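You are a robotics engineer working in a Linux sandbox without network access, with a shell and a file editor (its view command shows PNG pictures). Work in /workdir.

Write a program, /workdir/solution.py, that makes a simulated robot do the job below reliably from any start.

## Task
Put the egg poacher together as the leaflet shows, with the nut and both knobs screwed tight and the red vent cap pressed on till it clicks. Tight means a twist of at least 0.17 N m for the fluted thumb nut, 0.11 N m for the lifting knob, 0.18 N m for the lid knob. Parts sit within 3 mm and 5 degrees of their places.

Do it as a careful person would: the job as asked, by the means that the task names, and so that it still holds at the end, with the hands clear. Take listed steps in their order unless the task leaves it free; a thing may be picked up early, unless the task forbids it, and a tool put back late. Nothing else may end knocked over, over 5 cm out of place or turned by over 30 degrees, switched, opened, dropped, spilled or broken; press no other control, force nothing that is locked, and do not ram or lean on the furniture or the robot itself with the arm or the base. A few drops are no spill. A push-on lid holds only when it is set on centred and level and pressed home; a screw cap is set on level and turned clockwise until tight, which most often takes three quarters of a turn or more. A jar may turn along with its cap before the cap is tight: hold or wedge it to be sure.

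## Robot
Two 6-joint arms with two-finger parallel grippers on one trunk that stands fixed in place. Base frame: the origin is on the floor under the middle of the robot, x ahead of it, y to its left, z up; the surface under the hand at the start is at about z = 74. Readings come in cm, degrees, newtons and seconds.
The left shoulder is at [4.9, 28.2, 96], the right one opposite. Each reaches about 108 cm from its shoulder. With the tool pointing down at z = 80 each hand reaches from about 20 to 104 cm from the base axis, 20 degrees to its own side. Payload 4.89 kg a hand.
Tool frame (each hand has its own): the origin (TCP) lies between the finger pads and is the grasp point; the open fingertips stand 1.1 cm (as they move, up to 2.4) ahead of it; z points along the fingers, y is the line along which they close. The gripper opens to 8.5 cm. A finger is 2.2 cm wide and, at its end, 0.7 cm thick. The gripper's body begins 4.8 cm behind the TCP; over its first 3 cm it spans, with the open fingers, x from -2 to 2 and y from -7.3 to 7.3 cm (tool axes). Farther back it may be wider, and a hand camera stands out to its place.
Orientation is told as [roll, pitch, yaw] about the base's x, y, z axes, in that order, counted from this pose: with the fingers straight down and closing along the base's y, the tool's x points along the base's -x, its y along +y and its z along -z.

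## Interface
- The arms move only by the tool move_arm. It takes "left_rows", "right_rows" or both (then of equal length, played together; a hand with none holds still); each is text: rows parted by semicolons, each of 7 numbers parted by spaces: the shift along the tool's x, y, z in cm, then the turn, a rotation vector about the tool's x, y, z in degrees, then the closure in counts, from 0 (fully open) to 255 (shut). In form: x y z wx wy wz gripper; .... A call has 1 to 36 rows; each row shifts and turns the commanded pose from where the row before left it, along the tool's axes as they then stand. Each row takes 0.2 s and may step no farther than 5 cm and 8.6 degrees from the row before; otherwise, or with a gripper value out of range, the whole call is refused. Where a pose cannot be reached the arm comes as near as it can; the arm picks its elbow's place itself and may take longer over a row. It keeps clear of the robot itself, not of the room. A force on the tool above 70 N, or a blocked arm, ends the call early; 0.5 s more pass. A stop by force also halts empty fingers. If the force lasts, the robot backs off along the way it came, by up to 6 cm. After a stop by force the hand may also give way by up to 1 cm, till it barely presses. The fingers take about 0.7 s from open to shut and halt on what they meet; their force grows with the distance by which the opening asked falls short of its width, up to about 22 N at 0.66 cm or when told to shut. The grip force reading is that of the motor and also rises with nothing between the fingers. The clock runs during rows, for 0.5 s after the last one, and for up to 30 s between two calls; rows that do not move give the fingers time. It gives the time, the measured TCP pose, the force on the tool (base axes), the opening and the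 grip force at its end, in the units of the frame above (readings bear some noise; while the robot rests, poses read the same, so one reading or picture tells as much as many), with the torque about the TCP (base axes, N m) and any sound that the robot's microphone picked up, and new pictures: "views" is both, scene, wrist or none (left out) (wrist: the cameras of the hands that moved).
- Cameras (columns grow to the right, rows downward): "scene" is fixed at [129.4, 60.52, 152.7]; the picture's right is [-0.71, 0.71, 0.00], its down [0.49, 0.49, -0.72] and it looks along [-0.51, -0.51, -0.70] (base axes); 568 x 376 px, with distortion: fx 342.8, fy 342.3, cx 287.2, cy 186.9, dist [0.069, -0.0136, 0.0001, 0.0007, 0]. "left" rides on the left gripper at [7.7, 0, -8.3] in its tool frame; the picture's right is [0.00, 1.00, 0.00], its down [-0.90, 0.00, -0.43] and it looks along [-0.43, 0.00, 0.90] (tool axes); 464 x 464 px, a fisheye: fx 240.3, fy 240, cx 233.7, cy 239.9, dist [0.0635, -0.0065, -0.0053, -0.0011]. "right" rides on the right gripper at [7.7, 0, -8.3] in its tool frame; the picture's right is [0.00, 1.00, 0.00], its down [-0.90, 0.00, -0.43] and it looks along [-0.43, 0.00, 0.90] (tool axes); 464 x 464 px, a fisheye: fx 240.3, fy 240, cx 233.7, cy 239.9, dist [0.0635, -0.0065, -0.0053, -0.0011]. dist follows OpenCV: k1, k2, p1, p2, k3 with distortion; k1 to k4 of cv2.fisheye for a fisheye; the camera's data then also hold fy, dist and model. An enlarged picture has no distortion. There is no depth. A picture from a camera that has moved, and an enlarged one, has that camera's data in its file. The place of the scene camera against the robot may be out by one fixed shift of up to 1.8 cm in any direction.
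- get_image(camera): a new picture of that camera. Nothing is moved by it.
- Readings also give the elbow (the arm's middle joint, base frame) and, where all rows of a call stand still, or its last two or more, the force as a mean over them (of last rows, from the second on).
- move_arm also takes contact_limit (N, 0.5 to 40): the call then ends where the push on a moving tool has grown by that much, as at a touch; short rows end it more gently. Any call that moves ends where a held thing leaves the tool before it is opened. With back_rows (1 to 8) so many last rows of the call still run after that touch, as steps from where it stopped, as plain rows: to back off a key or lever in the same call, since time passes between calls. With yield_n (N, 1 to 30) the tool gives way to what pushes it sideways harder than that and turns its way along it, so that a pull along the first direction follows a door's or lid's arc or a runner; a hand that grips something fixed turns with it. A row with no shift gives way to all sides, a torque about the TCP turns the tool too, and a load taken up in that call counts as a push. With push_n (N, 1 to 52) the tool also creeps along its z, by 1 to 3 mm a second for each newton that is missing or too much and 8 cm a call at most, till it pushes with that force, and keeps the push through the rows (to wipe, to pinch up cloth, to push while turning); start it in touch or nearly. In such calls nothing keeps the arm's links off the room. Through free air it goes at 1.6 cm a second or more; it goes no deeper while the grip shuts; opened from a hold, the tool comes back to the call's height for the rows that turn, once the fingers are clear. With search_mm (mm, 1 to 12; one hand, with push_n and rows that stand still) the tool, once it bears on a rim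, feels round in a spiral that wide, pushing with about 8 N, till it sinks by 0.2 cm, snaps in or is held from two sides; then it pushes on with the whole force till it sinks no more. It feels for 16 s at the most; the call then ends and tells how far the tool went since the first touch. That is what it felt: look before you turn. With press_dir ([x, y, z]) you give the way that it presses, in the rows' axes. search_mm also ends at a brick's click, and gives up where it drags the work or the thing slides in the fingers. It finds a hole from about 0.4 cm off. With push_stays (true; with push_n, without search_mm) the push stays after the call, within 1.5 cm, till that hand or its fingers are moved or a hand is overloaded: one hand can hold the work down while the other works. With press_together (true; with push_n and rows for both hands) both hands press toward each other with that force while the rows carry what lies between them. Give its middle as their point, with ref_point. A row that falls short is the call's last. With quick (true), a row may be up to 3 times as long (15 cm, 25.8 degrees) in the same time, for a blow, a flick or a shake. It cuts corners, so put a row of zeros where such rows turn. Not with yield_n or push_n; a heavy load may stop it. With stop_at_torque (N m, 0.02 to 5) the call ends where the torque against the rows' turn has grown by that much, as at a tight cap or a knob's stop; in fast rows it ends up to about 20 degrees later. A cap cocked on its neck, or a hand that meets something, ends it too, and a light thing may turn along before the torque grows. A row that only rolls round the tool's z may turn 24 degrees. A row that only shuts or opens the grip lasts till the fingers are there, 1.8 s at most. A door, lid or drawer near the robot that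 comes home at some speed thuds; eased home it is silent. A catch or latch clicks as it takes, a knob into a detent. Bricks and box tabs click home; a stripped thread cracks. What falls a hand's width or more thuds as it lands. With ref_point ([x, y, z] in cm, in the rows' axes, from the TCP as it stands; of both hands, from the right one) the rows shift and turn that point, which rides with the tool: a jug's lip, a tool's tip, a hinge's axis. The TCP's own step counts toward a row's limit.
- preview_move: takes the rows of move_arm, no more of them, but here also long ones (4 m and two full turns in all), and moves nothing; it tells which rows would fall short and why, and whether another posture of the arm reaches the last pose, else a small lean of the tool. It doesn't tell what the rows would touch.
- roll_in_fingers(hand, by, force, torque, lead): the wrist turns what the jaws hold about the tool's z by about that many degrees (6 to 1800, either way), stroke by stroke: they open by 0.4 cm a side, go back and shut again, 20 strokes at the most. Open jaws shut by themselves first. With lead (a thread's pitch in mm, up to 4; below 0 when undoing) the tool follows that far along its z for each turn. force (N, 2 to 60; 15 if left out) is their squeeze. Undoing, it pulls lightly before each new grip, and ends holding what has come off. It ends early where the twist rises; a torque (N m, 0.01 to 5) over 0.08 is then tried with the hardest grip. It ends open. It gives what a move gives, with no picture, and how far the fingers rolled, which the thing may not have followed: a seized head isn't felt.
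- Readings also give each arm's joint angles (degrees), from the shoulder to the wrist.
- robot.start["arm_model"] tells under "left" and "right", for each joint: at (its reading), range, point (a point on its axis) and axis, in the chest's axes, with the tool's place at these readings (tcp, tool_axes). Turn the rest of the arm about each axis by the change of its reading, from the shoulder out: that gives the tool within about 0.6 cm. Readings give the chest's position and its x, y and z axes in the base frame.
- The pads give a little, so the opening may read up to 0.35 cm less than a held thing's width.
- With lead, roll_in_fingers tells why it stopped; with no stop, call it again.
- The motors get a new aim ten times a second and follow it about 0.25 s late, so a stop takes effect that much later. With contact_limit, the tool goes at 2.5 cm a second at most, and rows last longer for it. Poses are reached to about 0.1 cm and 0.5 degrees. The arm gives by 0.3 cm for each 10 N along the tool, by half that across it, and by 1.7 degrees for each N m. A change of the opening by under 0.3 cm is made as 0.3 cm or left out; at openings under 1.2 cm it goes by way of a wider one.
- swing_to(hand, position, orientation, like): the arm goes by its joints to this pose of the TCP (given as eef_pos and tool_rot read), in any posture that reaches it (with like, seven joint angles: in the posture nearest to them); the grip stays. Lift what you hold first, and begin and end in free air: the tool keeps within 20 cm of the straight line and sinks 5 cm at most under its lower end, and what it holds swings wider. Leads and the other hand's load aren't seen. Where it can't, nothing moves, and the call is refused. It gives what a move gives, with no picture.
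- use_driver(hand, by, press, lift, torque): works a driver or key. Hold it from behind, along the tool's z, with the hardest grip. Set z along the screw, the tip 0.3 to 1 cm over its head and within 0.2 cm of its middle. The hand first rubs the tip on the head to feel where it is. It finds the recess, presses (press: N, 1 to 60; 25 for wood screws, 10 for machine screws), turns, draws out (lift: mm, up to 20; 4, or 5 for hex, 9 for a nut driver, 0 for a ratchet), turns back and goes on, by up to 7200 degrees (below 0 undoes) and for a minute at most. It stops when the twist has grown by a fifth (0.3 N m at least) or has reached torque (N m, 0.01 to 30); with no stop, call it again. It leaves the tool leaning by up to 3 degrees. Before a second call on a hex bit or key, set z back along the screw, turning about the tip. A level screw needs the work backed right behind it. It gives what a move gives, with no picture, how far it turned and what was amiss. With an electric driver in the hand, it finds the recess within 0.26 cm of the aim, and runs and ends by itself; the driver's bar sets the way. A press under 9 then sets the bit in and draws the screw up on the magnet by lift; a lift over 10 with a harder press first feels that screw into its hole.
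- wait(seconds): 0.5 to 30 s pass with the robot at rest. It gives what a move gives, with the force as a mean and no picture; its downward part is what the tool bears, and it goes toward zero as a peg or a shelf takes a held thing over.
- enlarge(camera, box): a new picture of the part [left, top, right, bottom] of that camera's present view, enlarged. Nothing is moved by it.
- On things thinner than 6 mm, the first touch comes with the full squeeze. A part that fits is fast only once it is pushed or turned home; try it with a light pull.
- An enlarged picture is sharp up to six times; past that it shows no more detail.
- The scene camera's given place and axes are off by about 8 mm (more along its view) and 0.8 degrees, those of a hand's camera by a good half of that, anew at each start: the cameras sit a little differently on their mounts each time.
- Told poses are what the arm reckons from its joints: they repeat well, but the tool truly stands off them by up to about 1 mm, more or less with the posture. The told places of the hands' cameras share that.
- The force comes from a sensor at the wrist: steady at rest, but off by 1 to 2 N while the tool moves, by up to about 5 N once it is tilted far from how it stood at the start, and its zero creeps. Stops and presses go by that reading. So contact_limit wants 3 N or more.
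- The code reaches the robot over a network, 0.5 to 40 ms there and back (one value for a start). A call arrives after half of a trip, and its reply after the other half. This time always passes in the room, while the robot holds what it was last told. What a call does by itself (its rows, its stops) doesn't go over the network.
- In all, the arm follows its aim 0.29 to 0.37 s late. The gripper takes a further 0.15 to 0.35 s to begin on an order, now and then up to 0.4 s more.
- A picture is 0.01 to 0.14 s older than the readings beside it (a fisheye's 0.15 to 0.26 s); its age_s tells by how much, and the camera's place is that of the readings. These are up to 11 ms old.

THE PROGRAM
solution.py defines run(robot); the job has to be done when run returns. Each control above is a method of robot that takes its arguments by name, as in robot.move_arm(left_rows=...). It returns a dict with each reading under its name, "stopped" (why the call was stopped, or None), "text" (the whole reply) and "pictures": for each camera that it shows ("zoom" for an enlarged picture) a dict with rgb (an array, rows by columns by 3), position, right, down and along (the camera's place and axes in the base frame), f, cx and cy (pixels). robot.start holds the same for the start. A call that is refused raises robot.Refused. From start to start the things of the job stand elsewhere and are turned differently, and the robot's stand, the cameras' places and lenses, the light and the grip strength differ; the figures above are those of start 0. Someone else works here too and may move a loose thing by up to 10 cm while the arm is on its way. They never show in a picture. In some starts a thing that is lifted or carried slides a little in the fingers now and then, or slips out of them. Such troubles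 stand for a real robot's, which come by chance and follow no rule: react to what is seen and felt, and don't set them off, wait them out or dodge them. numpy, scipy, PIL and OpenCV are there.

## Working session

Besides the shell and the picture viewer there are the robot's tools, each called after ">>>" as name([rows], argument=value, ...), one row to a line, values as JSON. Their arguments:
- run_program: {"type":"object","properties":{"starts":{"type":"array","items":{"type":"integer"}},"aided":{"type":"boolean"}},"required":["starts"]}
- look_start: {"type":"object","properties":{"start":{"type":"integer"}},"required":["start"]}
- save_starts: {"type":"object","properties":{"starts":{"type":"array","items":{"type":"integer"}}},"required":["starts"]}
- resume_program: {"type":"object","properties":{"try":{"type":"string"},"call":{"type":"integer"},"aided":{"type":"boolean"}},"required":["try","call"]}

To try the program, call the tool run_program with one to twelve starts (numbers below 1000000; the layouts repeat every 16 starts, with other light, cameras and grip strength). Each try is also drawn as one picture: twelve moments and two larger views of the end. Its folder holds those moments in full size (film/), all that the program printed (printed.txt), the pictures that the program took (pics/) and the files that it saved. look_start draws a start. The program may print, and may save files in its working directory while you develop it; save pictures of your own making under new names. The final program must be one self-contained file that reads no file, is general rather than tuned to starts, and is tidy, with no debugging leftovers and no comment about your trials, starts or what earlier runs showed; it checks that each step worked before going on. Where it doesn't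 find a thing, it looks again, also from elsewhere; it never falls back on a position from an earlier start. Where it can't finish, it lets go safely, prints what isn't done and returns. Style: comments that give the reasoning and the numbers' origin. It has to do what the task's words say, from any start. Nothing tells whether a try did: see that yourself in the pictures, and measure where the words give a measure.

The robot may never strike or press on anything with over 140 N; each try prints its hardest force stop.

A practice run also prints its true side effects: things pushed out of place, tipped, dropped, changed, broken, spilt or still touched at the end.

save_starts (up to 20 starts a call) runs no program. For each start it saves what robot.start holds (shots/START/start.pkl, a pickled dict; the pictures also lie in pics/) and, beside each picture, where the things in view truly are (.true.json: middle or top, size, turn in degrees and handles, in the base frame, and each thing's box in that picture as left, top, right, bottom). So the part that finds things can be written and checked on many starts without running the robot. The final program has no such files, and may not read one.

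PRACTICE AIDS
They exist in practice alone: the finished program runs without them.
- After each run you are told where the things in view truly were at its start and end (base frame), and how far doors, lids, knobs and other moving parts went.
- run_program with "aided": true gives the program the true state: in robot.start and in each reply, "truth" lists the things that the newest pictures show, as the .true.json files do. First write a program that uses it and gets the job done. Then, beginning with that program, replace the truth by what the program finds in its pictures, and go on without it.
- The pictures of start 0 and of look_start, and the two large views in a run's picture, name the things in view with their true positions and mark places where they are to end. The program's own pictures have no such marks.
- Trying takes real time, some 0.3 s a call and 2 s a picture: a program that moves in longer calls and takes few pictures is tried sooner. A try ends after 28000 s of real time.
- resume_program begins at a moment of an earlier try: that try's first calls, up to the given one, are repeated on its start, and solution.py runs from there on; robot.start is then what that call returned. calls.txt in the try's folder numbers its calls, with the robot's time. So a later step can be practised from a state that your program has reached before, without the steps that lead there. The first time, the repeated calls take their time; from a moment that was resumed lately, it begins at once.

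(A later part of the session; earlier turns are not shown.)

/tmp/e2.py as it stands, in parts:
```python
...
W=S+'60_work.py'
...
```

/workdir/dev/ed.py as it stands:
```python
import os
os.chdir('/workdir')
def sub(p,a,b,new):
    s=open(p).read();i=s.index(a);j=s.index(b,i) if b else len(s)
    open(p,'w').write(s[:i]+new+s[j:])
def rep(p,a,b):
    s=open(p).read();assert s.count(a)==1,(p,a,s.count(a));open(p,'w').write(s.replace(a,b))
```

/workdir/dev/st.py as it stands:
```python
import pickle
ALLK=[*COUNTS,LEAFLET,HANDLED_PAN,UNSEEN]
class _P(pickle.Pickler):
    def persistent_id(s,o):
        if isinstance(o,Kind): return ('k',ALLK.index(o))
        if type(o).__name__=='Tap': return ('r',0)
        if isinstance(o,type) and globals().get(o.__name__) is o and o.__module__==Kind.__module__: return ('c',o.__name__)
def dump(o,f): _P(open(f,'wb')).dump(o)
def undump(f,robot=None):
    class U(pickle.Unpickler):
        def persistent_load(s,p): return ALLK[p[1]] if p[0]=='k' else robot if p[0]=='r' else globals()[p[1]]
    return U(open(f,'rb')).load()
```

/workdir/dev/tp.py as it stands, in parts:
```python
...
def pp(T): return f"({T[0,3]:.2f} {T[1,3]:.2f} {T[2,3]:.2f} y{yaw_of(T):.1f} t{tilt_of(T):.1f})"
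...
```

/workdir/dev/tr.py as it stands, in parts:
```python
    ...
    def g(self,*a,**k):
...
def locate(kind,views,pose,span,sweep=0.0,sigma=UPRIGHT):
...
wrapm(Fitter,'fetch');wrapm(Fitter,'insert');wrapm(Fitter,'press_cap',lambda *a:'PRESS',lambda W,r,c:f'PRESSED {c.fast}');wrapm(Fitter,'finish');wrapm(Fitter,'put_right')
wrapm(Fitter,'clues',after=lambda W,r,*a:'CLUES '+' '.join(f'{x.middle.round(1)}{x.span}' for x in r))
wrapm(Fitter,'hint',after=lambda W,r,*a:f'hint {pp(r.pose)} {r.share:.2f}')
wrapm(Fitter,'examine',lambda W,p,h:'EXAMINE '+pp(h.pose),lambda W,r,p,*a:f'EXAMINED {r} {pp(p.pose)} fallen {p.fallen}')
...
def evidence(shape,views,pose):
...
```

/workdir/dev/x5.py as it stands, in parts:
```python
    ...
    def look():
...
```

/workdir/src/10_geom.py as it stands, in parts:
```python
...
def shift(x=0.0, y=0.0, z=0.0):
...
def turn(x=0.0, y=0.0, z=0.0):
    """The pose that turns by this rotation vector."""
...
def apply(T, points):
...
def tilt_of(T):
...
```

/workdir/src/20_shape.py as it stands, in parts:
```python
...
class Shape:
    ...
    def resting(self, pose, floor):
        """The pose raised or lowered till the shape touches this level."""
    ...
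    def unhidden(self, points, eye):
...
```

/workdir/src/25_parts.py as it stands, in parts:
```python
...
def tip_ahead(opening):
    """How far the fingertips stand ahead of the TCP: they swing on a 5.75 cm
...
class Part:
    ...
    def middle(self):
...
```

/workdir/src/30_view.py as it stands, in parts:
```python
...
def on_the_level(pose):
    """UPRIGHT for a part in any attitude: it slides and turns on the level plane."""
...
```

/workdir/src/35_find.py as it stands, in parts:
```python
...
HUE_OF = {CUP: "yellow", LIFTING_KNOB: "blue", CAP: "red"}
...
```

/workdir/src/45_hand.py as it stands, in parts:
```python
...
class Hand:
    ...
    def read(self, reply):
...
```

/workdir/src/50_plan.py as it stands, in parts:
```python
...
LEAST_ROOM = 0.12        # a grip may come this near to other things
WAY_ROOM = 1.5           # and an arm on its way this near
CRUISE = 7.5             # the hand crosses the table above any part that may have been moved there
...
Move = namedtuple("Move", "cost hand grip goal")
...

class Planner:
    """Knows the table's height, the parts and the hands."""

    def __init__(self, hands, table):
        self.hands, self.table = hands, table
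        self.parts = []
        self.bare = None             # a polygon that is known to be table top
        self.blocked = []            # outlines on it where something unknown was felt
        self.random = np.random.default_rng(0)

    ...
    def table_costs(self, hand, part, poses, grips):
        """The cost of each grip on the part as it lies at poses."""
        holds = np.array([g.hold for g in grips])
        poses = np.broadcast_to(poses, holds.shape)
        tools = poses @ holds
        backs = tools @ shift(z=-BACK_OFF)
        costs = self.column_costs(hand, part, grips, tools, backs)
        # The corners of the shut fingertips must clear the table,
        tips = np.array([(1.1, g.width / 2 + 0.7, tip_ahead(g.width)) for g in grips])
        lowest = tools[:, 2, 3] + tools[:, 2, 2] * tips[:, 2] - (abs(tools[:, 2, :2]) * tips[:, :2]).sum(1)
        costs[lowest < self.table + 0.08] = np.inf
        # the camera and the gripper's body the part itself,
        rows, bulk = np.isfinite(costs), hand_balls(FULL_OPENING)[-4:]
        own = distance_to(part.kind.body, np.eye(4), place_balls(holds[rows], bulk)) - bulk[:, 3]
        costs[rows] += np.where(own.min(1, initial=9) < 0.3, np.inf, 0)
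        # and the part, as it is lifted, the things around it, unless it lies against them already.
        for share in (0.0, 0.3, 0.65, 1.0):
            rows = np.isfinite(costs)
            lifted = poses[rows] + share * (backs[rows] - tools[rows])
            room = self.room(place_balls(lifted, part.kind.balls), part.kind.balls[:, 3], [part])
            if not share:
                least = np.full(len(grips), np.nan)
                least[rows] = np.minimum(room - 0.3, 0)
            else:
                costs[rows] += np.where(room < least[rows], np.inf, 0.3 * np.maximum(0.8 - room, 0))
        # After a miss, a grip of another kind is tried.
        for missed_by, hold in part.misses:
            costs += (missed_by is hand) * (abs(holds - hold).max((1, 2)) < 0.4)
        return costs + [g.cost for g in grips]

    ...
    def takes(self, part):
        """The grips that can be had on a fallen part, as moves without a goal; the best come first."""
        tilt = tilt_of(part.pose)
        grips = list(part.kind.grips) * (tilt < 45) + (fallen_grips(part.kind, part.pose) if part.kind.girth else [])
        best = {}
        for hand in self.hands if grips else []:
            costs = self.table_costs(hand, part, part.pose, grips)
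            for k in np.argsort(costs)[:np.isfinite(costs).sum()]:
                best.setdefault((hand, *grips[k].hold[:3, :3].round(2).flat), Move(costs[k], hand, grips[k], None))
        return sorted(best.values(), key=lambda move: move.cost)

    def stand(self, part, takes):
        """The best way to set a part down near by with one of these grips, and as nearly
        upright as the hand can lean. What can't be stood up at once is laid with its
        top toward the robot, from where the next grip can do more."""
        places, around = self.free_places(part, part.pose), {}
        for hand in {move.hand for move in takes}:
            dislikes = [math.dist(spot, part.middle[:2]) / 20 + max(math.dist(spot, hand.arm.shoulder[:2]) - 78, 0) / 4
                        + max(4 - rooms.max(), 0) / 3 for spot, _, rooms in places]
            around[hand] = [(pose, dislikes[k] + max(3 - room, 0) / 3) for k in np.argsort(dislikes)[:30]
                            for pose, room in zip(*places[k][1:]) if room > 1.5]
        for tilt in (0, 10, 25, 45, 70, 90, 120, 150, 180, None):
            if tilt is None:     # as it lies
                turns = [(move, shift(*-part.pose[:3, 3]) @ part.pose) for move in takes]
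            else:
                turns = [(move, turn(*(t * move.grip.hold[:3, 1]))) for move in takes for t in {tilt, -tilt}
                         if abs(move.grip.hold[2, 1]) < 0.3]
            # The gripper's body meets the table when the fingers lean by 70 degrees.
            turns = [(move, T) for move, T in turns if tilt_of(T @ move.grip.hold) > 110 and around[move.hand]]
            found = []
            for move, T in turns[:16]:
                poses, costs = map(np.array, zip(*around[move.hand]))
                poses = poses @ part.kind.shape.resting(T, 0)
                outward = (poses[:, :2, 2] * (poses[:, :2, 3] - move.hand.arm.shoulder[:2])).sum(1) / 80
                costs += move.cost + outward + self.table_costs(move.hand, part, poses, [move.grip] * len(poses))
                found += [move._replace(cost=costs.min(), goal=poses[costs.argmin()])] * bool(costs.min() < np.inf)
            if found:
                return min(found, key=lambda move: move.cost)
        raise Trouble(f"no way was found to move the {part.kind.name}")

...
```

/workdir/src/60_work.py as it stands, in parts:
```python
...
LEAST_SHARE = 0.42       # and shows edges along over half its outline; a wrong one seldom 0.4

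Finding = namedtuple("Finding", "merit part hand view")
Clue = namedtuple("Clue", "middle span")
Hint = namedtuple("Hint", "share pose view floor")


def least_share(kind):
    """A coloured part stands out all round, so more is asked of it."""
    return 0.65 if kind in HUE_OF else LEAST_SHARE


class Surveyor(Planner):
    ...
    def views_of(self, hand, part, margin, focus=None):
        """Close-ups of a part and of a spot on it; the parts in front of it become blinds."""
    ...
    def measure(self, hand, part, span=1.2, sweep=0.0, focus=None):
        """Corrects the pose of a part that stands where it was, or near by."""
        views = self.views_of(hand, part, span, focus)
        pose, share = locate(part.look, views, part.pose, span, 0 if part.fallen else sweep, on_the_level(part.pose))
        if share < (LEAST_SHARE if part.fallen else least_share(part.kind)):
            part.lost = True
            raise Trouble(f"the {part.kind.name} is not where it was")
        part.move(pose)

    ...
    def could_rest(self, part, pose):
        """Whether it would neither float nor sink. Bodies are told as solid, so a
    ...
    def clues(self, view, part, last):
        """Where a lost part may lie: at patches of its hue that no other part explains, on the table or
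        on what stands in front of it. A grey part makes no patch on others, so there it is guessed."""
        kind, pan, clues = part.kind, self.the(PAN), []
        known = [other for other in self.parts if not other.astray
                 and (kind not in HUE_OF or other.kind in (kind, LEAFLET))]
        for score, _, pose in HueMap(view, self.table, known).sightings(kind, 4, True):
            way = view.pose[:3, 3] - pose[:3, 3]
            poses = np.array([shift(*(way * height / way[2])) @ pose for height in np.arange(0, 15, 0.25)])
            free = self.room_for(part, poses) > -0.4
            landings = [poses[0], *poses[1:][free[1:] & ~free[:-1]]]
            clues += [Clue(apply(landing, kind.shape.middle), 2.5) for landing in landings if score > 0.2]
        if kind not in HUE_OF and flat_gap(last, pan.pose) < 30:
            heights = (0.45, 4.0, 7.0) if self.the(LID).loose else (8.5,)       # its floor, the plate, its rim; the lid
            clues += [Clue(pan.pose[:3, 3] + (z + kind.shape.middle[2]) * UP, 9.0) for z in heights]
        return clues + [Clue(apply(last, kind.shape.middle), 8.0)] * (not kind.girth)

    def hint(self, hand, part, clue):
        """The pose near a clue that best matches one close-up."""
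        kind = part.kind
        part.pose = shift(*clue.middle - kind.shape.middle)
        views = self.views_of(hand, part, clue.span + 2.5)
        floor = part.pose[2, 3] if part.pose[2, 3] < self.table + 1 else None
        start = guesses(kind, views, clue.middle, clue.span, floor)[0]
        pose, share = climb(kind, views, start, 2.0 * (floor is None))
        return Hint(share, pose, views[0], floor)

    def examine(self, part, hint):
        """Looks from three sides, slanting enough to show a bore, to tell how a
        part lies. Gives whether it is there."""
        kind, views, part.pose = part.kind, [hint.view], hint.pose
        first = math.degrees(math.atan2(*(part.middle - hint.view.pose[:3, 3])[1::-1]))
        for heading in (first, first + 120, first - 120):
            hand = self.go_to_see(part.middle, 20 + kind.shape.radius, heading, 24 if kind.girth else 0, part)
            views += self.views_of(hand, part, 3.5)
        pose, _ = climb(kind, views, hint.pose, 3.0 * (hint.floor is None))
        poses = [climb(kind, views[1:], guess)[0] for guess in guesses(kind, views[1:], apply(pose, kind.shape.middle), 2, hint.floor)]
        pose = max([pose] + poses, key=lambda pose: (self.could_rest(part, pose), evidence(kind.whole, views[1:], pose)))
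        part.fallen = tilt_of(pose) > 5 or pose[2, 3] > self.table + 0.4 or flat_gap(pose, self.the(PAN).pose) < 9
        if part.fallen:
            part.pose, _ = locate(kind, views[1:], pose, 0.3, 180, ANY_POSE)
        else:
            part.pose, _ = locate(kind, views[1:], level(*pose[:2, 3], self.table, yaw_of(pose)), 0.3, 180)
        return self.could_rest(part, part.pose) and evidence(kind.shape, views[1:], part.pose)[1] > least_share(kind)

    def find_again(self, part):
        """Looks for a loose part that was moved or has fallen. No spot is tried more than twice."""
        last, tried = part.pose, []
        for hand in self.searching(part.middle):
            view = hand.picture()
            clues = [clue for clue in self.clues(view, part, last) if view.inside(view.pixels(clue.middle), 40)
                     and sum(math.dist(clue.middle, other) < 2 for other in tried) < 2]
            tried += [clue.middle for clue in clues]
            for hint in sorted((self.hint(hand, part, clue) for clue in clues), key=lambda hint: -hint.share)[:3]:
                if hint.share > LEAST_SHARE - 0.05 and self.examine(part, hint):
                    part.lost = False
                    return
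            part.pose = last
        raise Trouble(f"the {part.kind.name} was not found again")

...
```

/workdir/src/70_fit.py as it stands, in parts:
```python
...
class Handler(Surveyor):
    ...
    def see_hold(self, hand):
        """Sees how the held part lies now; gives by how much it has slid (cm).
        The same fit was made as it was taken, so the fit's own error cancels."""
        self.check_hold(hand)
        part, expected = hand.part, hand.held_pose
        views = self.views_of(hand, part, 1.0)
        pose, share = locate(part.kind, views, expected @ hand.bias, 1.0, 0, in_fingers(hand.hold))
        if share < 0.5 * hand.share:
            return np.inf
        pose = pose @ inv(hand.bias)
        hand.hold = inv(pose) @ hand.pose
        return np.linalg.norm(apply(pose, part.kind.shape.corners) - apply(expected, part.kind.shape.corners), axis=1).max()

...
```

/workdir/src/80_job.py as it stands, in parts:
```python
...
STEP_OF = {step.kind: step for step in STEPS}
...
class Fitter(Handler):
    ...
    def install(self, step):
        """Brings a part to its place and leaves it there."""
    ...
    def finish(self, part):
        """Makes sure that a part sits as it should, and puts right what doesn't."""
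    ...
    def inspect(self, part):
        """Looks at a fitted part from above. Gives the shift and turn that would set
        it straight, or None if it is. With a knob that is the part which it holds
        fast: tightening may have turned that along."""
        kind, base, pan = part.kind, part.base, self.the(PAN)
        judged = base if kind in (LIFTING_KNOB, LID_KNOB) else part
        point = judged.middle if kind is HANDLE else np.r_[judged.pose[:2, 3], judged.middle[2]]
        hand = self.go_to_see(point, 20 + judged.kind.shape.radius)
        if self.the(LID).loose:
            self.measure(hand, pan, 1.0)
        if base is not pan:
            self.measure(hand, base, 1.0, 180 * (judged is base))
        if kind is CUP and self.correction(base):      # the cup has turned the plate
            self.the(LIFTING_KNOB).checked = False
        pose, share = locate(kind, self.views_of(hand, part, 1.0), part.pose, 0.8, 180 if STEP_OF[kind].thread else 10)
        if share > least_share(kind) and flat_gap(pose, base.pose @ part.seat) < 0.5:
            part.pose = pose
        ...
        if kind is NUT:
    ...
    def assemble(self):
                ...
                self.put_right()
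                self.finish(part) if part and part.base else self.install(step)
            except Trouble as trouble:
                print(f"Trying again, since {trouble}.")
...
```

```bash
cd /workdir; cat > /tmp/e1.py <<'EOF'
exec(open('/workdir/dev/ed.py').read())
p='src/50_plan.py'
rep(p,'''class Planner:
    """Knows''','''def tips_height(tools, widths):
    """The height of the lowest corner of the fingertips, shut on these widths."""
    tips = np.array([(1.1, width / 2 + 0.7, tip_ahead(width)) for width in widths])
    return tools[:, 2, 3] + tools[:, 2, 2] * tips[:, 2] - (abs(tools[:, 2, :2]) * tips[:, :2]).sum(1)


class Planner:
    """Knows''')
sub(p,"        tips = np.array([(1.1, g.width / 2 + 0.7","        # the camera and the gripper's body","        costs[tips_height(tools, [g.width for g in grips]) < self.table + TIP_ROOM] = np.inf\n")
rep(p,"WAY_ROOM = 1.5 ","TIP_ROOM = 0.08          # its fingertips this near to the table\nWAY_ROOM = 1.5 ")
sub(p,"        best = {}\n        for hand in self.hands if grips","    def stand(","""        moves = [Move(cost, hand, grip, None) for hand in self.hands if grips
                 for cost, grip in zip(self.table_costs(hand, part, part.pose, grips), grips) if cost < np.inf]
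        return sorted(moves, key=lambda move: move.cost)

""")
sub(p,"        for tilt in (0, 10, 25, 45, 70, 90, 120, 150","                outward = ","""        for tilt in (0, 10, 25, 45, 70, 90, 120, None):
            if tilt is None:     # as it lies
                turns = [(move, shift(*-part.pose[:3, 3]) @ part.pose) for move in takes]
            else:
                turns = [(move, turn(*(t * move.grip.hold[:3, 1]))) for move in takes for t in {tilt, -tilt}
                         if abs(move.grip.hold[2, 1]) < 0.3]
            # The gripper's body meets the table when the fingers lean by 70 degrees.
            turns = [(move, part.kind.shape.resting(T, 0)) for move, T in turns
                     if tilt_of(T @ move.grip.hold) > 110 and around[move.hand]]
            unlike, found = {}, []
            for move, T in turns:
                tool = T @ move.grip.hold
                if tips_height(tool[None], [move.grip.width])[0] > TIP_ROOM:
                    unlike.setdefault((move.hand, *tool[2, :3].round(2)), (move, T))
            for move, T in list(unlike.values())[:16]:
                poses, costs = map(np.array, zip(*around[move.hand]))
                poses = poses @ T
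""")
p='src/60_work.py'
rep(p,'Clue = namedtuple("Clue", "middle span")\nHint = namedtuple("Hint", "share pose view floor")','Clue = namedtuple("Clue", "score middle span")\nHint = namedtuple("Hint", "merit pose view floor")')
rep(p,'''def least_share(kind):
    """A coloured part stands out all round, so more is asked of it."""
    return 0.65 if kind in HUE_OF else LEAST_SHARE
''','''def shows(part, views, pose):
    """Whether the pictures show the part at this pose. A coloured one that
    stands free has edges all round, so more is asked of it."""
    least = 0.6 if part.kind in HUE_OF and not part.fallen else LEAST_SHARE
    return evidence(part.look.shape, views, pose)[1] > least
''')
rep(p,'''        pose, share = locate(part.look, views, part.pose, span, 0 if part.fallen else sweep, on_the_level(part.pose))
        if share < (LEAST_SHARE if part.fallen else least_share(part.kind)):
''','''        pose, _ = locate(part.look, views, part.pose, span, 0 if part.fallen else sweep, on_the_level(part.pose))
        if not shows(part, views, pose):
''')
rep(p,"clues += [Clue(apply(landing, kind.shape.middle), 2.5) for landing in landings if score > 0.2]",
 "clues += [Clue(min(score, 0.6), apply(landing, kind.shape.middle), 2.5) for landing in landings if score > FAINT]")
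rep(p,"clues += [Clue(pan.pose[:3, 3]","clues += [Clue(FAINT, pan.pose[:3, 3]")
rep(p,"[Clue(apply(last, kind.shape.middle), 8.0)]","[Clue(FAINT, apply(last, kind.shape.middle), 8.0)]")
rep(p,"\nFinding = ","FAINT = 0.2              # the score of the faintest patch that is worth a look, and of a mere guess\n\nFinding = ")
rep(p,"        return Hint(share, pose, views[0], floor)\n","""        # A few edges fit anywhere, so a pose that is mostly hidden counts for less.
        in_view = views[0].unhidden(apply(pose, kind.shape.corners)).mean()
        return Hint(clue.score + share * min(1, 1.5 * in_view), pose, views[0], floor)
""")
rep(p,"        return self.could_rest(part, part.pose) and evidence(kind.shape, views[1:], part.pose)[1] > least_share(kind)","        return self.could_rest(part, part.pose) and shows(part, views[1:], part.pose)")
rep(p,"""key=lambda hint: -hint.share)[:3]:
                if hint.share > LEAST_SHARE - 0.05 and""","""key=lambda hint: -hint.merit)[:3]:
                if hint.merit > FAINT + LEAST_SHARE - 0.05 and""")
p='src/80_job.py'
rep(p,"""        pose, share = locate(kind, self.views_of(hand, part, 1.0), part.pose, 0.8, 180 if STEP_OF[kind].thread else 10)
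        if share > least_share(kind) and flat_gap""","""        views = self.views_of(hand, part, 1.0)
        pose, _ = locate(kind, views, part.pose, 0.8, 180 if STEP_OF[kind].thread else 10)
        if shows(part, views, pose) and flat_gap""")
rep(p,"                self.finish(part) if part and part.base else self.install(step)\n","""                if part and part.base:
                    self.finish(part)
                else:
                    self.install(step)
""")
rep('dev/tr.py',"{pp(r.pose)} {r.share:.2f}'","{pp(r.pose)} {r.merit:.2f}'")
rep('dev/tr.py',"f'{x.middle.round(1)}{x.span}'","f'{x.middle.round(1)}{x.span}:{x.score:.2f}'")
EOF
python3 /tmp/e1.py; grep -n "least_share" src/*; python3 build.py hook st tr; ls runs/024_start24 | grep -v "^ov_" | head -80; grep -n "t150\|STAND" runs/024_start*/log.txt | head -30
```

```text
calls.txt
case_108.pkl
case_136.pkl
case_168.pkl
case_175.pkl
case_207.pkl
case_230.pkl
case_256.pkl
case_316.pkl
case_322.pkl
case_328.pkl
case_356.pkl
case_377.pkl
case_403.pkl
case_435.pkl
case_441.pkl
case_447.pkl
case_487.pkl
case_516.pkl
case_543.pkl
case_571.pkl
case_598.pkl
case_627.pkl
case_83.pkl
film
film.png
log.txt
pics
printed.txt
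solution.py
state_119.pkl
state_220.pkl
state_267.pkl
state_289.pkl
state_303.pkl
state_368.pkl
state_387.pkl
state_466.pkl
state_526.pkl
state_583.pkl
state_74.pkl
wide_100.pkl
wide_121.pkl
wide_153.pkl
wide_192.pkl
wide_222.pkl
wide_248.pkl
wide_269.pkl
wide_274.pkl
wide_291.pkl
wide_293.pkl
wide_305.pkl
wide_344.pkl
wide_370.pkl
wide_389.pkl
wide_421.pkl
wide_449.pkl
wide_468.pkl
wide_503.pkl
wide_528.pkl
wide_560.pkl
wide_585.pkl
wide_614.pkl
wide_76.pkl
runs/024_start24/log.txt:116:STAND 159 takes, cost 4.0 (71.60 5.94 74.11 y-147.6 t10.0) (1s)
runs/024_start24/log.txt:226:STAND 183 takes, cost 3.2 (74.60 32.94 75.22 y81.0 t90.0) (1s)
runs/024_start24/log.txt:310:STAND 107 takes, cost 2.5 (74.60 32.94 73.95 y-5.2 t0.0) (0s)
runs/024_start24/log.txt:423:STAND 117 takes, cost 4.7 (74.60 11.94 73.95 y154.4 t0.0) (1s)
runs/024_start24/log.txt:630:STAND 77 takes, cost 1.4 (74.60 47.94 73.95 y35.2 t0.0) (0s)
runs/024_start24/log.txt:795:STAND 57 takes, cost 4.2 (53.60 -9.06 75.20 y-146.0 t90.0) (1s)
runs/024_start24/log.txt:977:STAND 250 takes, cost 4.6 (84.93 18.26 73.95 y159.9 t0.0) (1s)
runs/024_start24/log.txt:1089:STAND 530 takes, cost 1.9 (43.60 48.11 73.95 y94.9 t0.0) (0s)
runs/024_start24/log.txt:1197:STAND 709 takes, cost 1.4 (71.60 -3.06 73.95 y84.3 t0.0) (1s)
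runs/024_start24/log.txt:1216:  #610 t1504.2 move_arm21 {'contact_limit': 4.0} r p[71.78 -3.08 79.6] r[0.3 -0.3 10.5] F[-0.2 -0.5 -1.0] T[-0.08 0.0 0.0] op2.55 stopped in row 21 (right hand): the force on the tool changed by as much as was asked; the commanded pose now lies on the row's line, as far along as the tool got
runs/024_start24/log.txt:1218:  #611 t1506.3 move_arm5  r p[71.78 -3.07 79.59] r[0.3 -0.3 10.5] F[-0.2 -0.8 -0.2] T[0.09 -0.06 0.04] op4.23 
runs/024_start24/log.txt:1219:  #612 t1508.5 move_arm8  r p[71.83 -3.14 84.73] r[0.3 -0.3 10.5] F[0.3 -0.2 -0.4] T[0.02 0.03 0.01] op4.23 
runs/024_start30/log.txt:129:STAND 209 takes, cost 1.2 (72.22 45.36 75.79 y-172.3 t150.0) (2s)
runs/024_start30/log.txt:141:PUT vent cap (72.22 45.36 75.79 y-172.3 t150.0) left lean 24
runs/024_start30/log.txt:179:STAND 204 takes, cost 0.7 (72.22 45.36 75.79 y174.6 t150.0) (2s)
runs/024_start30/log.txt:191:PUT vent cap (72.22 45.36 75.79 y174.6 t150.0) left lean 24
runs/024_start30/log.txt:229:STAND 203 takes, cost 0.7 (72.22 45.36 75.79 y179.8 t150.0) (2s)
runs/024_start30/log.txt:241:PUT vent cap (72.22 45.36 75.79 y179.8 t150.0) left lean 24
runs/024_start30/log.txt:244:see see_hold vent cap (74.33 45.39 80.21 y180.0 t150.4) moved [0.07 -0.00 0.04 0.01 0.45 -0.00] share 0.97
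runs/024_start30/log.txt:279:STAND 202 takes, cost 0.7 (72.22 45.36 75.79 y173.2 t150.0) (2s)
runs/024_start30/log.txt:291:PUT vent cap (72.22 45.36 75.79 y173.2 t150.0) left lean 24
runs/024_start30/log.txt:329:STAND 202 takes, cost 0.7 (72.22 45.36 75.79 y172.2 t150.0) (2s)
runs/024_start30/log.txt:341:PUT vent cap (72.22 45.36 75.79 y172.2 t150.0) left lean 24
runs/024_start30/log.txt:344:see see_hold vent cap (74.36 45.28 80.15 y172.1 t150.6) moved [0.07 -0.02 0.04 0.05 0.43 0.00] share 0.94
runs/024_start30/log.txt:379:STAND 201 takes, cost 0.7 (72.22 45.36 75.79 y-164.8 t150.0) (2s)
runs/024_start30/log.txt:391:PUT vent cap (72.22 45.36 75.79 y-164.8 t150.0) left lean 24
runs/024_start30/log.txt:394:see see_hold vent cap (74.30 45.79 80.17 y-165.1 t150.7) moved [0.06 0.00 0.06 -0.04 0.59 0.00] share 0.95
runs/024_start30/log.txt:430:STAND 203 takes, cost 0.7 (72.22 45.36 75.79 y170.4 t150.0) (2s)
runs/024_start30/log.txt:442:PUT vent cap (72.22 45.36 75.79 y170.4 t150.0) left lean 24
runs/024_start30/log.txt:445:see see_hold vent cap (74.24 45.27 80.17 y170.1 t150.9) moved [0.08 -0.01 0.04 0.10 0.63 -0.01] share 0.91
```

```bash
cd /workdir/dev; cat > c3.py <<'EOF'
exec(open('/workdir/dev/c0.py').read())
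for f in sorted(glob.glob('/workdir/runs/024_*/case_*.pkl'),key=lambda f:(f.split('/')[-2],int(f.split('_')[-1][:-4]))):
    try: W,part,hint,views,ok,tr=undump(f)
    except Exception as e: print(f,e);continue
    if ok and part.fallen:
        t=time.time();part.lost=False
        try:
            tk=W.takes(part);m=W.stand(part,tk);print(f[14:],part.kind.name,pp(part.pose),len(tk),'->',pp(m.goal),f'{m.cost:.1f} {time.time()-t:.1f}s')
        except Trouble as e: print(f,part.kind.name,pp(part.pose),e)
EOF
python3 c3.py
```

```text
024_start24/case_83.pkl vent cap (71.02 4.28 74.82 y32.0 t87.8) 1622 -> (59.60 -0.06 73.95 y32.0 t0.0) 4.2 1.5s
024_start24/case_136.pkl nut (72.27 29.45 76.46 y172.2 t179.9) 1188 -> (56.60 -15.06 74.71 y51.4 t70.0) 8.3 1.7s
024_start24/case_175.pkl nut (74.75 33.05 75.29 y144.8 t94.3) 1524 -> (74.60 32.94 73.95 y-5.2 t0.0) 2.5 1.2s
024_start24/case_230.pkl lifting knob (83.58 -2.68 74.87 y4.4 t73.3) 441 -> (74.60 11.94 73.95 y154.4 t0.0) 4.7 1.9s
024_start24/case_328.pkl nut (83.35 45.95 74.66 y35.2 t69.9) 1061 -> (74.60 47.94 73.95 y35.2 t0.0) 1.4 0.7s
024_start24/case_403.pkl nut (58.89 9.91 76.98 y-174.0 t179.5) 409 -> (53.60 -9.06 75.20 y-146.0 t90.0) 4.2 2.0s
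024_start24/case_487.pkl handle (57.14 21.24 74.42 y-110.1 t3.9) 578 -> (84.93 18.26 73.95 y159.9 t0.0) 4.6 1.2s
024_start24/case_543.pkl trivet (61.16 17.43 79.47 y94.9 t34.5) 530 -> (43.60 48.11 73.95 y94.9 t0.0) 1.9 0.6s
024_start24/case_598.pkl lid (57.82 16.60 80.61 y114.3 t11.4) 709 -> (71.60 -3.06 73.95 y84.3 t0.0) 1.4 1.7s
024_start30/case_96.pkl vent cap (67.92 54.67 75.66 y-131.7 t179.7) 1756 -> (66.22 42.36 74.85 y148.8 t90.0) 3.8 1.6s
024_start30/case_120.pkl vent cap (71.27 45.44 75.66 y-175.4 t179.7) 1702 -> (66.22 42.36 74.85 y149.2 t90.0) 3.5 1.6s
024_start30/case_144.pkl vent cap (71.23 45.30 75.65 y-176.5 t179.4) 1671 -> (72.22 42.36 74.85 y121.5 t90.0) 3.6 1.5s
024_start30/case_168.pkl vent cap (71.23 45.39 75.65 y-179.8 t179.8) 1691 -> (66.22 42.36 74.85 y146.3 t90.0) 3.5 1.4s
024_start30/case_192.pkl vent cap (71.25 45.47 75.65 y-175.5 t179.6) 1671 -> (66.22 42.36 74.85 y148.0 t90.0) 3.5 1.5s
024_start30/case_216.pkl vent cap (71.18 45.42 75.65 y-173.2 t179.6) 1655 -> (69.22 42.36 74.85 y131.5 t90.0) 3.5 1.4s
024_start30/case_240.pkl vent cap (71.10 45.17 75.65 y-172.5 t179.9) 1678 -> (66.22 42.36 74.85 y148.4 t90.0) 3.4 1.1s
024_start30/case_264.pkl vent cap (70.96 45.58 75.63 y179.9 t179.8) 1634 -> (72.22 45.36 74.85 y-54.4 t90.0) 5.4 1.1s
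024_start30/case_288.pkl vent cap (71.33 45.38 75.65 y-174.5 t179.3) 1701 -> (69.22 42.36 74.85 y136.7 t90.0) 3.5 1.5s
024_start30/case_312.pkl vent cap (70.98 45.06 75.64 y148.7 t179.6) 1650 -> (69.22 42.36 74.85 y135.1 t90.0) 3.4 1.7s
024_start30/case_336.pkl vent cap (71.38 45.20 75.68 y174.0 t179.6) 1727 -> (66.22 42.36 74.85 y-140.1 t90.0) 3.5 1.7s
024_start30/case_360.pkl vent cap (71.35 45.19 75.64 y-175.3 t178.8) 1641 -> (69.22 42.36 74.85 y125.5 t90.0) 3.6 1.5s
024_start30/case_384.pkl vent cap (71.78 45.82 75.67 y179.1 t179.7) 1686 -> (69.22 42.36 74.85 y137.7 t90.0) 3.5 1.4s
024_start30/case_408.pkl vent cap (71.21 45.04 75.68 y174.3 t179.4) 1720 -> (69.22 42.36 74.85 y125.7 t90.0) 3.5 1.6s
024_start30/case_432.pkl vent cap (71.16 45.25 75.65 y-178.5 t179.4) 1717 -> (72.22 42.36 74.85 y123.1 t90.0) 3.6 1.7s
024_start30/case_456.pkl vent cap (71.27 45.29 75.64 y-174.5 t179.7) 1649 -> (66.22 42.36 74.85 y141.1 t90.0) 3.5 1.7s
024_start30/case_480.pkl vent cap (71.12 44.83 75.63 y-172.0 t179.1) 1651 -> (66.22 42.36 74.85 y141.8 t90.0) 3.5 1.5s
024_start30/case_504.pkl vent cap (71.17 44.91 75.65 y-178.6 t179.7) 1729 -> (72.22 42.36 74.85 y123.4 t90.0) 3.6 1.7s
024_start30/case_548.pkl nut (50.71 -18.66 74.62 y44.2 t69.6) 2323 -> (51.22 -17.64 73.96 y74.2 t0.0) 0.3 2.2s
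024_start30/case_604.pkl lifting knob (50.79 36.27 75.40 y26.9 t96.6) 114 -> (60.22 39.36 75.52 y-156.1 t96.6) 7.6 1.3s
024_start30/case_630.pkl lifting knob (60.22 39.29 75.41 y-6.4 t96.5) 1783 -> (60.22 39.36 73.96 y-6.4 t0.0) 2.6 1.2s
024_start30/case_681.pkl lid knob (66.69 25.98 74.87 y-30.5 t62.8) 2529 -> (66.22 30.36 73.96 y59.5 t0.0) 0.3 2.4s
024_start30/case_727.pkl vent cap (69.34 17.23 75.64 y-166.1 t179.3) 120 -> (54.22 21.36 74.85 y150.0 t90.0) 4.2 0.8s
024_start30/case_751.pkl vent cap (54.18 21.16 74.82 y-29.1 t89.7) 1661 -> (54.22 21.36 73.96 y30.9 t0.0) 3.9 0.9s
024_start30/case_820.pkl lid knob (84.07 43.08 76.96 y175.4 t179.0) 54 -> (72.22 39.36 75.19 y-95.5 t70.0) 7.0 0.5s
024_start30/case_847.pkl lid knob (72.68 39.36 74.89 y26.2 t65.0) 2128 -> (72.22 39.36 73.96 y26.2 t0.0) 0.4 2.3s
024_start30/case_913.pkl trivet (70.06 -3.64 77.77 y68.2 t35.4) 527 -> (64.46 -25.22 73.96 y38.2 t0.0) 1.3 0.6s
024_start30/case_975.pkl lid (64.51 7.27 77.95 y116.5 t25.5) 639 -> (69.22 -44.64 73.96 y86.5 t0.0) 3.3 0.9s
```

>>> run_program(starts=[39,41,42,48,54,59])

```text
start 39: the program ran to its end; ended at 1451 s after 720 calls; force stops 0; side effects: none; picture: runs/025_start39/film.png
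truly, at the start (base frame, cm): poacher pan middle [84.0, 12.8, 77.5], turned 90.0 degrees; pan handle middle [76.4, 35.7, 74.8], turned -166.0 degrees; three-armed trivet middle [62.5, 53.5, 76.9], turned -92.0 degrees; cup plate middle [64.0, -23.4, 74.9], turned -42.0 degrees; poaching cup middle [71.2, 24.4, 76.4], turned 152.0 degrees; poaching cup middle [99.7, 17.1, 76.4], turned 155.0 degrees; poaching cup middle [84.0, 48.7, 76.4], turned 113.0 degrees; poaching cup middle [109.4, 29.8, 76.4], turned 145.0 degrees; poacher lid middle [94.3, -17.3, 77.4], turned -165.0 degrees; finger guard middle [69.1, 4.0, 74.6], turned 15.0 degrees; fluted thumb nut middle [84.0, 58.8, 75.2], turned 10.0 degrees; lifting knob middle [107.4, 47.9, 75.2], turned 41.0 degrees; lid knob middle [94.9, -34.4, 75.5], turned 152.0 degrees; vent cap middle [81.1, 27.9, 74.8], turned -109.0 degrees; leaflet middle [54.1, 14.0, 87.3], turned 90.0 degrees
truly, at the end (base frame, cm): poacher pan middle [83.9, 12.9, 77.5], turned 89.0 degrees; pan handle middle [84.1, 29.0, 79.4], turned 89.0 degrees; three-armed trivet middle [84.7, 8.3, 77.4], turned -150.0 degrees; cup plate middle [83.7, 10.1, 78.6], turned -1.0 degrees; poaching cup middle [80.1, 13.8, 77.8], turned 132.0 degrees; poaching cup middle [80.0, 6.4, 77.8], turned -135.0 degrees; poaching cup middle [87.5, 13.7, 77.8], turned 44.0 degrees; poaching cup middle [87.4, 6.3, 77.8], turned -46.0 degrees; poacher lid middle [83.9, 10.0, 83.7], turned 89.0 degrees; finger guard middle [83.8, 10.1, 85.8], turned 14.0 degrees; fluted thumb nut middle [84.0, 23.7, 81.4], turned -23.0 degrees; lifting knob middle [83.7, 10.1, 80.8], turned 3.0 degrees; lid knob middle [83.9, 10.0, 87.9], turned 163.0 degrees; vent cap middle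 [89.9, 9.9, 84.2], turned -169.0 degrees
Trying again, since the cup is not where it was.
The egg poacher is put together.

start 41: the program ran to its end; ended at 1498 s after 711 calls; force stops 0; side effects: none; picture: runs/025_start41/film.png
truly, at the start (base frame, cm): poacher pan middle [84.0, 12.8, 77.5], turned 90.0 degrees; pan handle middle [102.1, 22.1, 74.8], turned 60.0 degrees; three-armed trivet middle [58.1, 54.6, 76.9], turned -28.0 degrees; cup plate middle [57.0, -20.8, 74.9], turned -90.0 degrees; poaching cup middle [70.3, 26.2, 76.4], turned 165.0 degrees; poaching cup middle [85.4, 31.1, 76.4], turned -93.0 degrees; poaching cup middle [98.2, 43.9, 76.4], turned 61.0 degrees; poaching cup middle [76.1, 63.3, 76.4], turned 126.0 degrees; poacher lid middle [86.8, -15.7, 77.4], turned -25.0 degrees; finger guard middle [68.8, 3.6, 74.6], turned -117.0 degrees; fluted thumb nut middle [80.3, 41.1, 75.2], turned -125.0 degrees; lifting knob middle [97.7, 55.9, 75.2], turned 124.0 degrees; lid knob middle [77.7, -36.7, 75.5], turned -59.0 degrees; vent cap middle [101.1, 7.0, 74.8], turned -66.0 degrees; leaflet middle [54.1, 14.0, 87.3], turned 90.0 degrees
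truly, at the end (base frame, cm): poacher pan middle [84.0, 12.7, 77.5], turned 90.0 degrees; pan handle middle [84.0, 28.8, 79.4], turned 90.0 degrees; cup plate middle [83.8, 9.9, 78.6], turned -90.0 degrees; poaching cup middle [80.2, 13.7, 77.8], turned 134.0 degrees; poaching cup middle [80.1, 6.3, 77.8], turned -135.0 degrees; poaching cup middle [87.5, 6.3, 77.8], turned -45.0 degrees; poaching cup middle [87.5, 13.6, 77.8], turned 46.0 degrees; poacher lid middle [86.8, -15.7, 77.4], turned -25.0 degrees; finger guard middle [68.8, 3.6, 74.6], turned -117.0 degrees; fluted thumb nut middle [84.0, 23.5, 81.4], turned -66.0 degrees; lifting knob middle [83.8, 9.9, 80.8], turned 125.0 degrees; lid knob middle [77.7, -36.7, 75.5], turned -59.0 degrees; vent cap middle [97.0, 9.9, 74.8], turned -64.0 degrees
Trying again, since no camera can be brought there.
Trying again, since the vent cap is not where it was.
Trying again, since the vent cap is not where it was.
Trying again, since the vent cap is not where it was.
Trying again, since the vent cap is not where it was.
Trying again, since the vent cap is not where it was.
Trying again, since the vent cap is not where it was.
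Trying again, since the vent cap is not where it was.
Trying again, since the vent cap is not where it was.
Trying again, since the vent cap is not where it was.
Trying again, since the vent cap is not where it was.
Trying again, since the vent cap is not where it was.
Trying again, since the vent cap is not where it was.
Trying again, since the vent cap is not where it was.
Trying again, since the vent cap is not where it was.
Stopped, since the lid could not be fitted. Not done: lid, finger guard, lid knob, vent cap

start 42: the program ran to its end; ended at 1406 s after 675 calls; force stops 0; side effects: none; picture: runs/025_start42/film.png
truly, at the start (base frame, cm): poacher pan middle [75.4, 2.2, 77.5], turned 86.0 degrees; pan handle middle [82.3, 28.0, 74.8], turned 88.0 degrees; three-armed trivet middle [55.5, 49.5, 76.9], turned 25.0 degrees; cup plate middle [57.8, -33.0, 74.9], turned 88.0 degrees; poaching cup middle [61.5, 11.4, 76.4], turned 165.0 degrees; poaching cup middle [101.4, 21.4, 76.4], turned 67.0 degrees; poaching cup middle [47.0, 33.3, 76.4], turned -28.0 degrees; poaching cup middle [62.8, 31.5, 76.4], turned 92.0 degrees; poacher lid middle [88.4, -25.2, 77.4], turned 167.0 degrees; finger guard middle [95.6, 0.1, 74.6], turned -89.0 degrees; fluted thumb nut middle [74.3, 32.6, 75.2], turned 108.0 degrees; lifting knob middle [91.5, 18.6, 75.2], turned 132.0 degrees; lid knob middle [70.8, -34.2, 75.5], turned 93.0 degrees; vent cap middle [74.8, 23.3, 74.8], turned -15.0 degrees; leaflet middle [44.1, 4.0, 87.3], turned 90.0 degrees
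truly, at the end (base frame, cm): poacher pan middle [75.4, 2.3, 77.5], turned 86.0 degrees; pan handle middle [76.5, 18.3, 79.4], turned 86.0 degrees; three-armed trivet middle [76.2, 1.0, 77.4], turned -33.0 degrees; cup plate middle [75.1, -0.6, 78.6], turned 86.0 degrees; poaching cup middle [79.0, 2.7, 77.8], turned 40.0 degrees; poaching cup middle [71.8, 3.2, 77.8], turned 131.0 degrees; poaching cup middle [71.2, -4.0, 77.8], turned -139.0 degrees; poaching cup middle [78.6, -4.6, 77.8], turned -49.0 degrees; poacher lid middle [75.2, -0.6, 83.7], turned 84.0 degrees; finger guard middle [75.2, -0.7, 85.8], turned 75.0 degrees; fluted thumb nut middle [76.2, 13.0, 81.4], turned 136.0 degrees; lifting knob middle [75.1, -0.7, 80.8], turned 178.0 degrees; lid knob middle [75.2, -0.6, 87.9], turned 109.0 degrees; vent cap middle [81.2, -1.3, 84.2], turned -51.0 degrees
Trying again, since the trivet is not where it was.
The egg poacher is put together.

start 48: the program ran to its end; ended at 1246 s after 645 calls; force stops 0; side effects: none; picture: runs/025_start48/film.png
truly, at the start (base frame, cm): poacher pan middle [79.6, 0.1, 77.5], turned 95.0 degrees; pan handle middle [99.6, 29.5, 74.8], turned 104.0 degrees; three-armed trivet middle [54.4, 38.8, 76.9], turned -8.0 degrees; cup plate middle [54.9, -39.3, 74.9], turned -82.0 degrees; poaching cup middle [63.6, -4.1, 76.4], turned -2.0 degrees; poaching cup middle [82.0, 24.0, 76.4], turned -59.0 degrees; poaching cup middle [75.6, 37.6, 76.4], turned 1.0 degrees; poaching cup middle [91.2, 49.1, 76.4], turned -158.0 degrees; poacher lid middle [97.4, -27.1, 77.4], turned -101.0 degrees; finger guard middle [68.6, -19.4, 74.6], turned -118.0 degrees; fluted thumb nut middle [73.6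, 17.3, 75.2], turned 156.0 degrees; lifting knob middle [100.4, 10.6, 75.2], turned -27.0 degrees; lid knob middle [81.4, -26.5, 75.5], turned -168.0 degrees; vent cap middle [71.9, 24.3, 74.8], turned 58.0 degrees; leaflet middle [49.1, -1.0, 87.3], turned 90.0 degrees
truly, at the end (base frame, cm): poacher pan middle [79.6, 0.1, 77.5], turned 95.0 degrees; pan handle middle [78.4, 16.1, 79.4], turned 94.0 degrees; cup plate middle [79.8, -2.7, 78.6], turned -82.0 degrees; poaching cup middle [83.9, -5.7, 77.8], turned -38.0 degrees; poaching cup middle [76.6, -6.8, 77.8], turned -128.0 degrees; poaching cup middle [83.0, 1.5, 77.8], turned 53.0 degrees; poaching cup middle [75.6, 0.5, 77.8], turned 144.0 degrees; poacher lid middle [79.8, -2.8, 83.7], turned 94.0 degrees; finger guard middle [79.7, -2.7, 85.8], turned -114.0 degrees; fluted thumb nut middle [78.8, 10.8, 81.4], turned 143.0 degrees; lifting knob middle [79.7, -2.6, 80.8], turned -51.0 degrees; lid knob middle [79.8, -2.8, 87.9], turned -154.0 degrees; vent cap middle [85.8, -2.3, 84.2], turned 48.0 degrees
The egg poacher is put together.

start 54: the program ran to its end; ended at 1159 s after 573 calls; force stops 0; side effects: none; picture: runs/025_start54/film.png
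truly, at the start (base frame, cm): poacher pan middle [76.2, -7.1, 77.5], turned 94.0 degrees; pan handle middle [78.9, 17.1, 74.8], turned -77.0 degrees; three-armed trivet middle [60.2, 42.8, 76.9], turned -159.0 degrees; cup plate middle [55.1, -43.0, 74.9], turned 122.0 degrees; poaching cup middle [62.0, 4.0, 76.4], turned 160.0 degrees; poaching cup middle [93.0, 23.8, 76.4], turned 44.0 degrees; poaching cup middle [64.2, 18.7, 76.4], turned -134.0 degrees; poaching cup middle [90.4, 45.8, 76.4], turned 178.0 degrees; poacher lid middle [84.6, -33.2, 77.4], turned 1.0 degrees; finger guard middle [60.6, -13.1, 74.6], turned 92.0 degrees; fluted thumb nut middle [55.5, 22.1, 75.2], turned -32.0 degrees; lifting knob middle [84.6, 37.9, 75.2], turned -179.0 degrees; lid knob middle [78.6, -49.9, 75.5], turned 25.0 degrees; vent cap middle [98.9, -6.4, 74.8], turned -90.0 degrees; leaflet middle [46.0, -5.9, 87.3], turned 90.0 degrees
truly, at the end (base frame, cm): poacher pan middle [76.2, -7.0, 77.5], turned 94.0 degrees; pan handle middle [75.1, 9.0, 79.4], turned 94.0 degrees; three-armed trivet middle [74.6, -10.9, 77.4], turned 123.0 degrees; cup plate middle [76.2, -9.8, 78.6], turned 93.0 degrees; poaching cup middle [79.7, -5.9, 77.8], turned 49.0 degrees; poaching cup middle [80.2, -13.2, 77.8], turned -42.0 degrees; poaching cup middle [72.8, -13.7, 77.8], turned -132.0 degrees; poaching cup middle [72.3, -6.3, 77.8], turned 138.0 degrees; poacher lid middle [76.3, -9.8, 83.7], turned 93.0 degrees; finger guard middle [76.3, -9.8, 85.8], turned 94.0 degrees; fluted thumb nut middle [75.5, 3.8, 81.4], turned -50.0 degrees; lifting knob middle [76.2, -9.8, 80.8], turned 79.0 degrees; lid knob middle [76.3, -9.8, 87.9], turned 54.0 degrees; vent cap middle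 [82.3, -9.5, 84.2], turned 121.0 degrees; churn paddle middle [60.0, 79.0, 75.5], turned 115.0 degrees
Trying again, since the plate is not where it was.
The egg poacher is put together.

start 59: the program ran to its end; ended at 1377 s after 681 calls; force stops 0; side effects: none; picture: runs/025_start59/film.png
truly, at the start (base frame, cm): poacher pan middle [78.6, -6.8, 77.5], turned -5.0 degrees; pan handle middle [79.4, 20.7, 74.8], turned 9.0 degrees; three-armed trivet middle [47.8, 28.3, 76.9], turned 89.0 degrees; cup plate middle [47.6, -39.6, 74.9], turned -14.0 degrees; poaching cup middle [58.1, 2.0, 76.4], turned 171.0 degrees; poaching cup middle [60.1, 13.2, 76.4], turned -179.0 degrees; poaching cup middle [87.1, 12.4, 76.4], turned 173.0 degrees; poaching cup middle [62.3, 41.9, 76.4], turned -96.0 degrees; poacher lid middle [79.5, -34.5, 77.4], turned -18.0 degrees; finger guard middle [60.7, -23.3, 74.6], turned 72.0 degrees; fluted thumb nut middle [71.5, 8.4, 75.2], turned -37.0 degrees; lifting knob middle [66.4, 32.6, 75.2], turned -143.0 degrees; lid knob middle [73.6, -52.8, 75.5], turned -146.0 degrees; vent cap middle [60.1, -15.4, 74.8], turned -73.0 degrees; leaflet middle [40.6, -5.3, 87.3], turned 91.0 degrees
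truly, at the end (base frame, cm): poacher pan middle [78.7, -6.7, 77.5], turned -4.0 degrees; pan handle middle [94.7, -7.7, 79.4], turned -4.0 degrees; three-armed trivet middle [74.0, -7.3, 77.4], turned 117.0 degrees; cup plate middle [75.9, -6.4, 78.6], turned -3.0 degrees; poaching cup middle [79.3, -10.3, 77.8], turned -48.0 degrees; poaching cup middle [71.9, -9.9, 77.8], turned -139.0 degrees; poaching cup middle [72.4, -2.4, 77.8], turned 132.0 degrees; poaching cup middle [79.7, -3.0, 77.8], turned 41.0 degrees; poacher lid middle [75.9, -6.5, 83.7], turned -2.0 degrees; finger guard middle [75.9, -6.6, 85.8], turned 84.0 degrees; fluted thumb nut middle [89.4, -7.4, 81.4], turned -56.0 degrees; lifting knob middle [75.8, -6.4, 80.8], turned 179.0 degrees; lid knob middle [75.9, -6.5, 87.9], turned -109.0 degrees; vent cap middle [75.7, -12.5, 84.2], turned -135.0 degrees; churn paddle middle [55.0, 79.0, 75.5], turned 115.0 degrees
Trying again, since the nut has slipped out of the fingers.
Trying again, since no camera can be brought there.
Trying again, since the cup is not where it was.
The egg poacher is put together.
```

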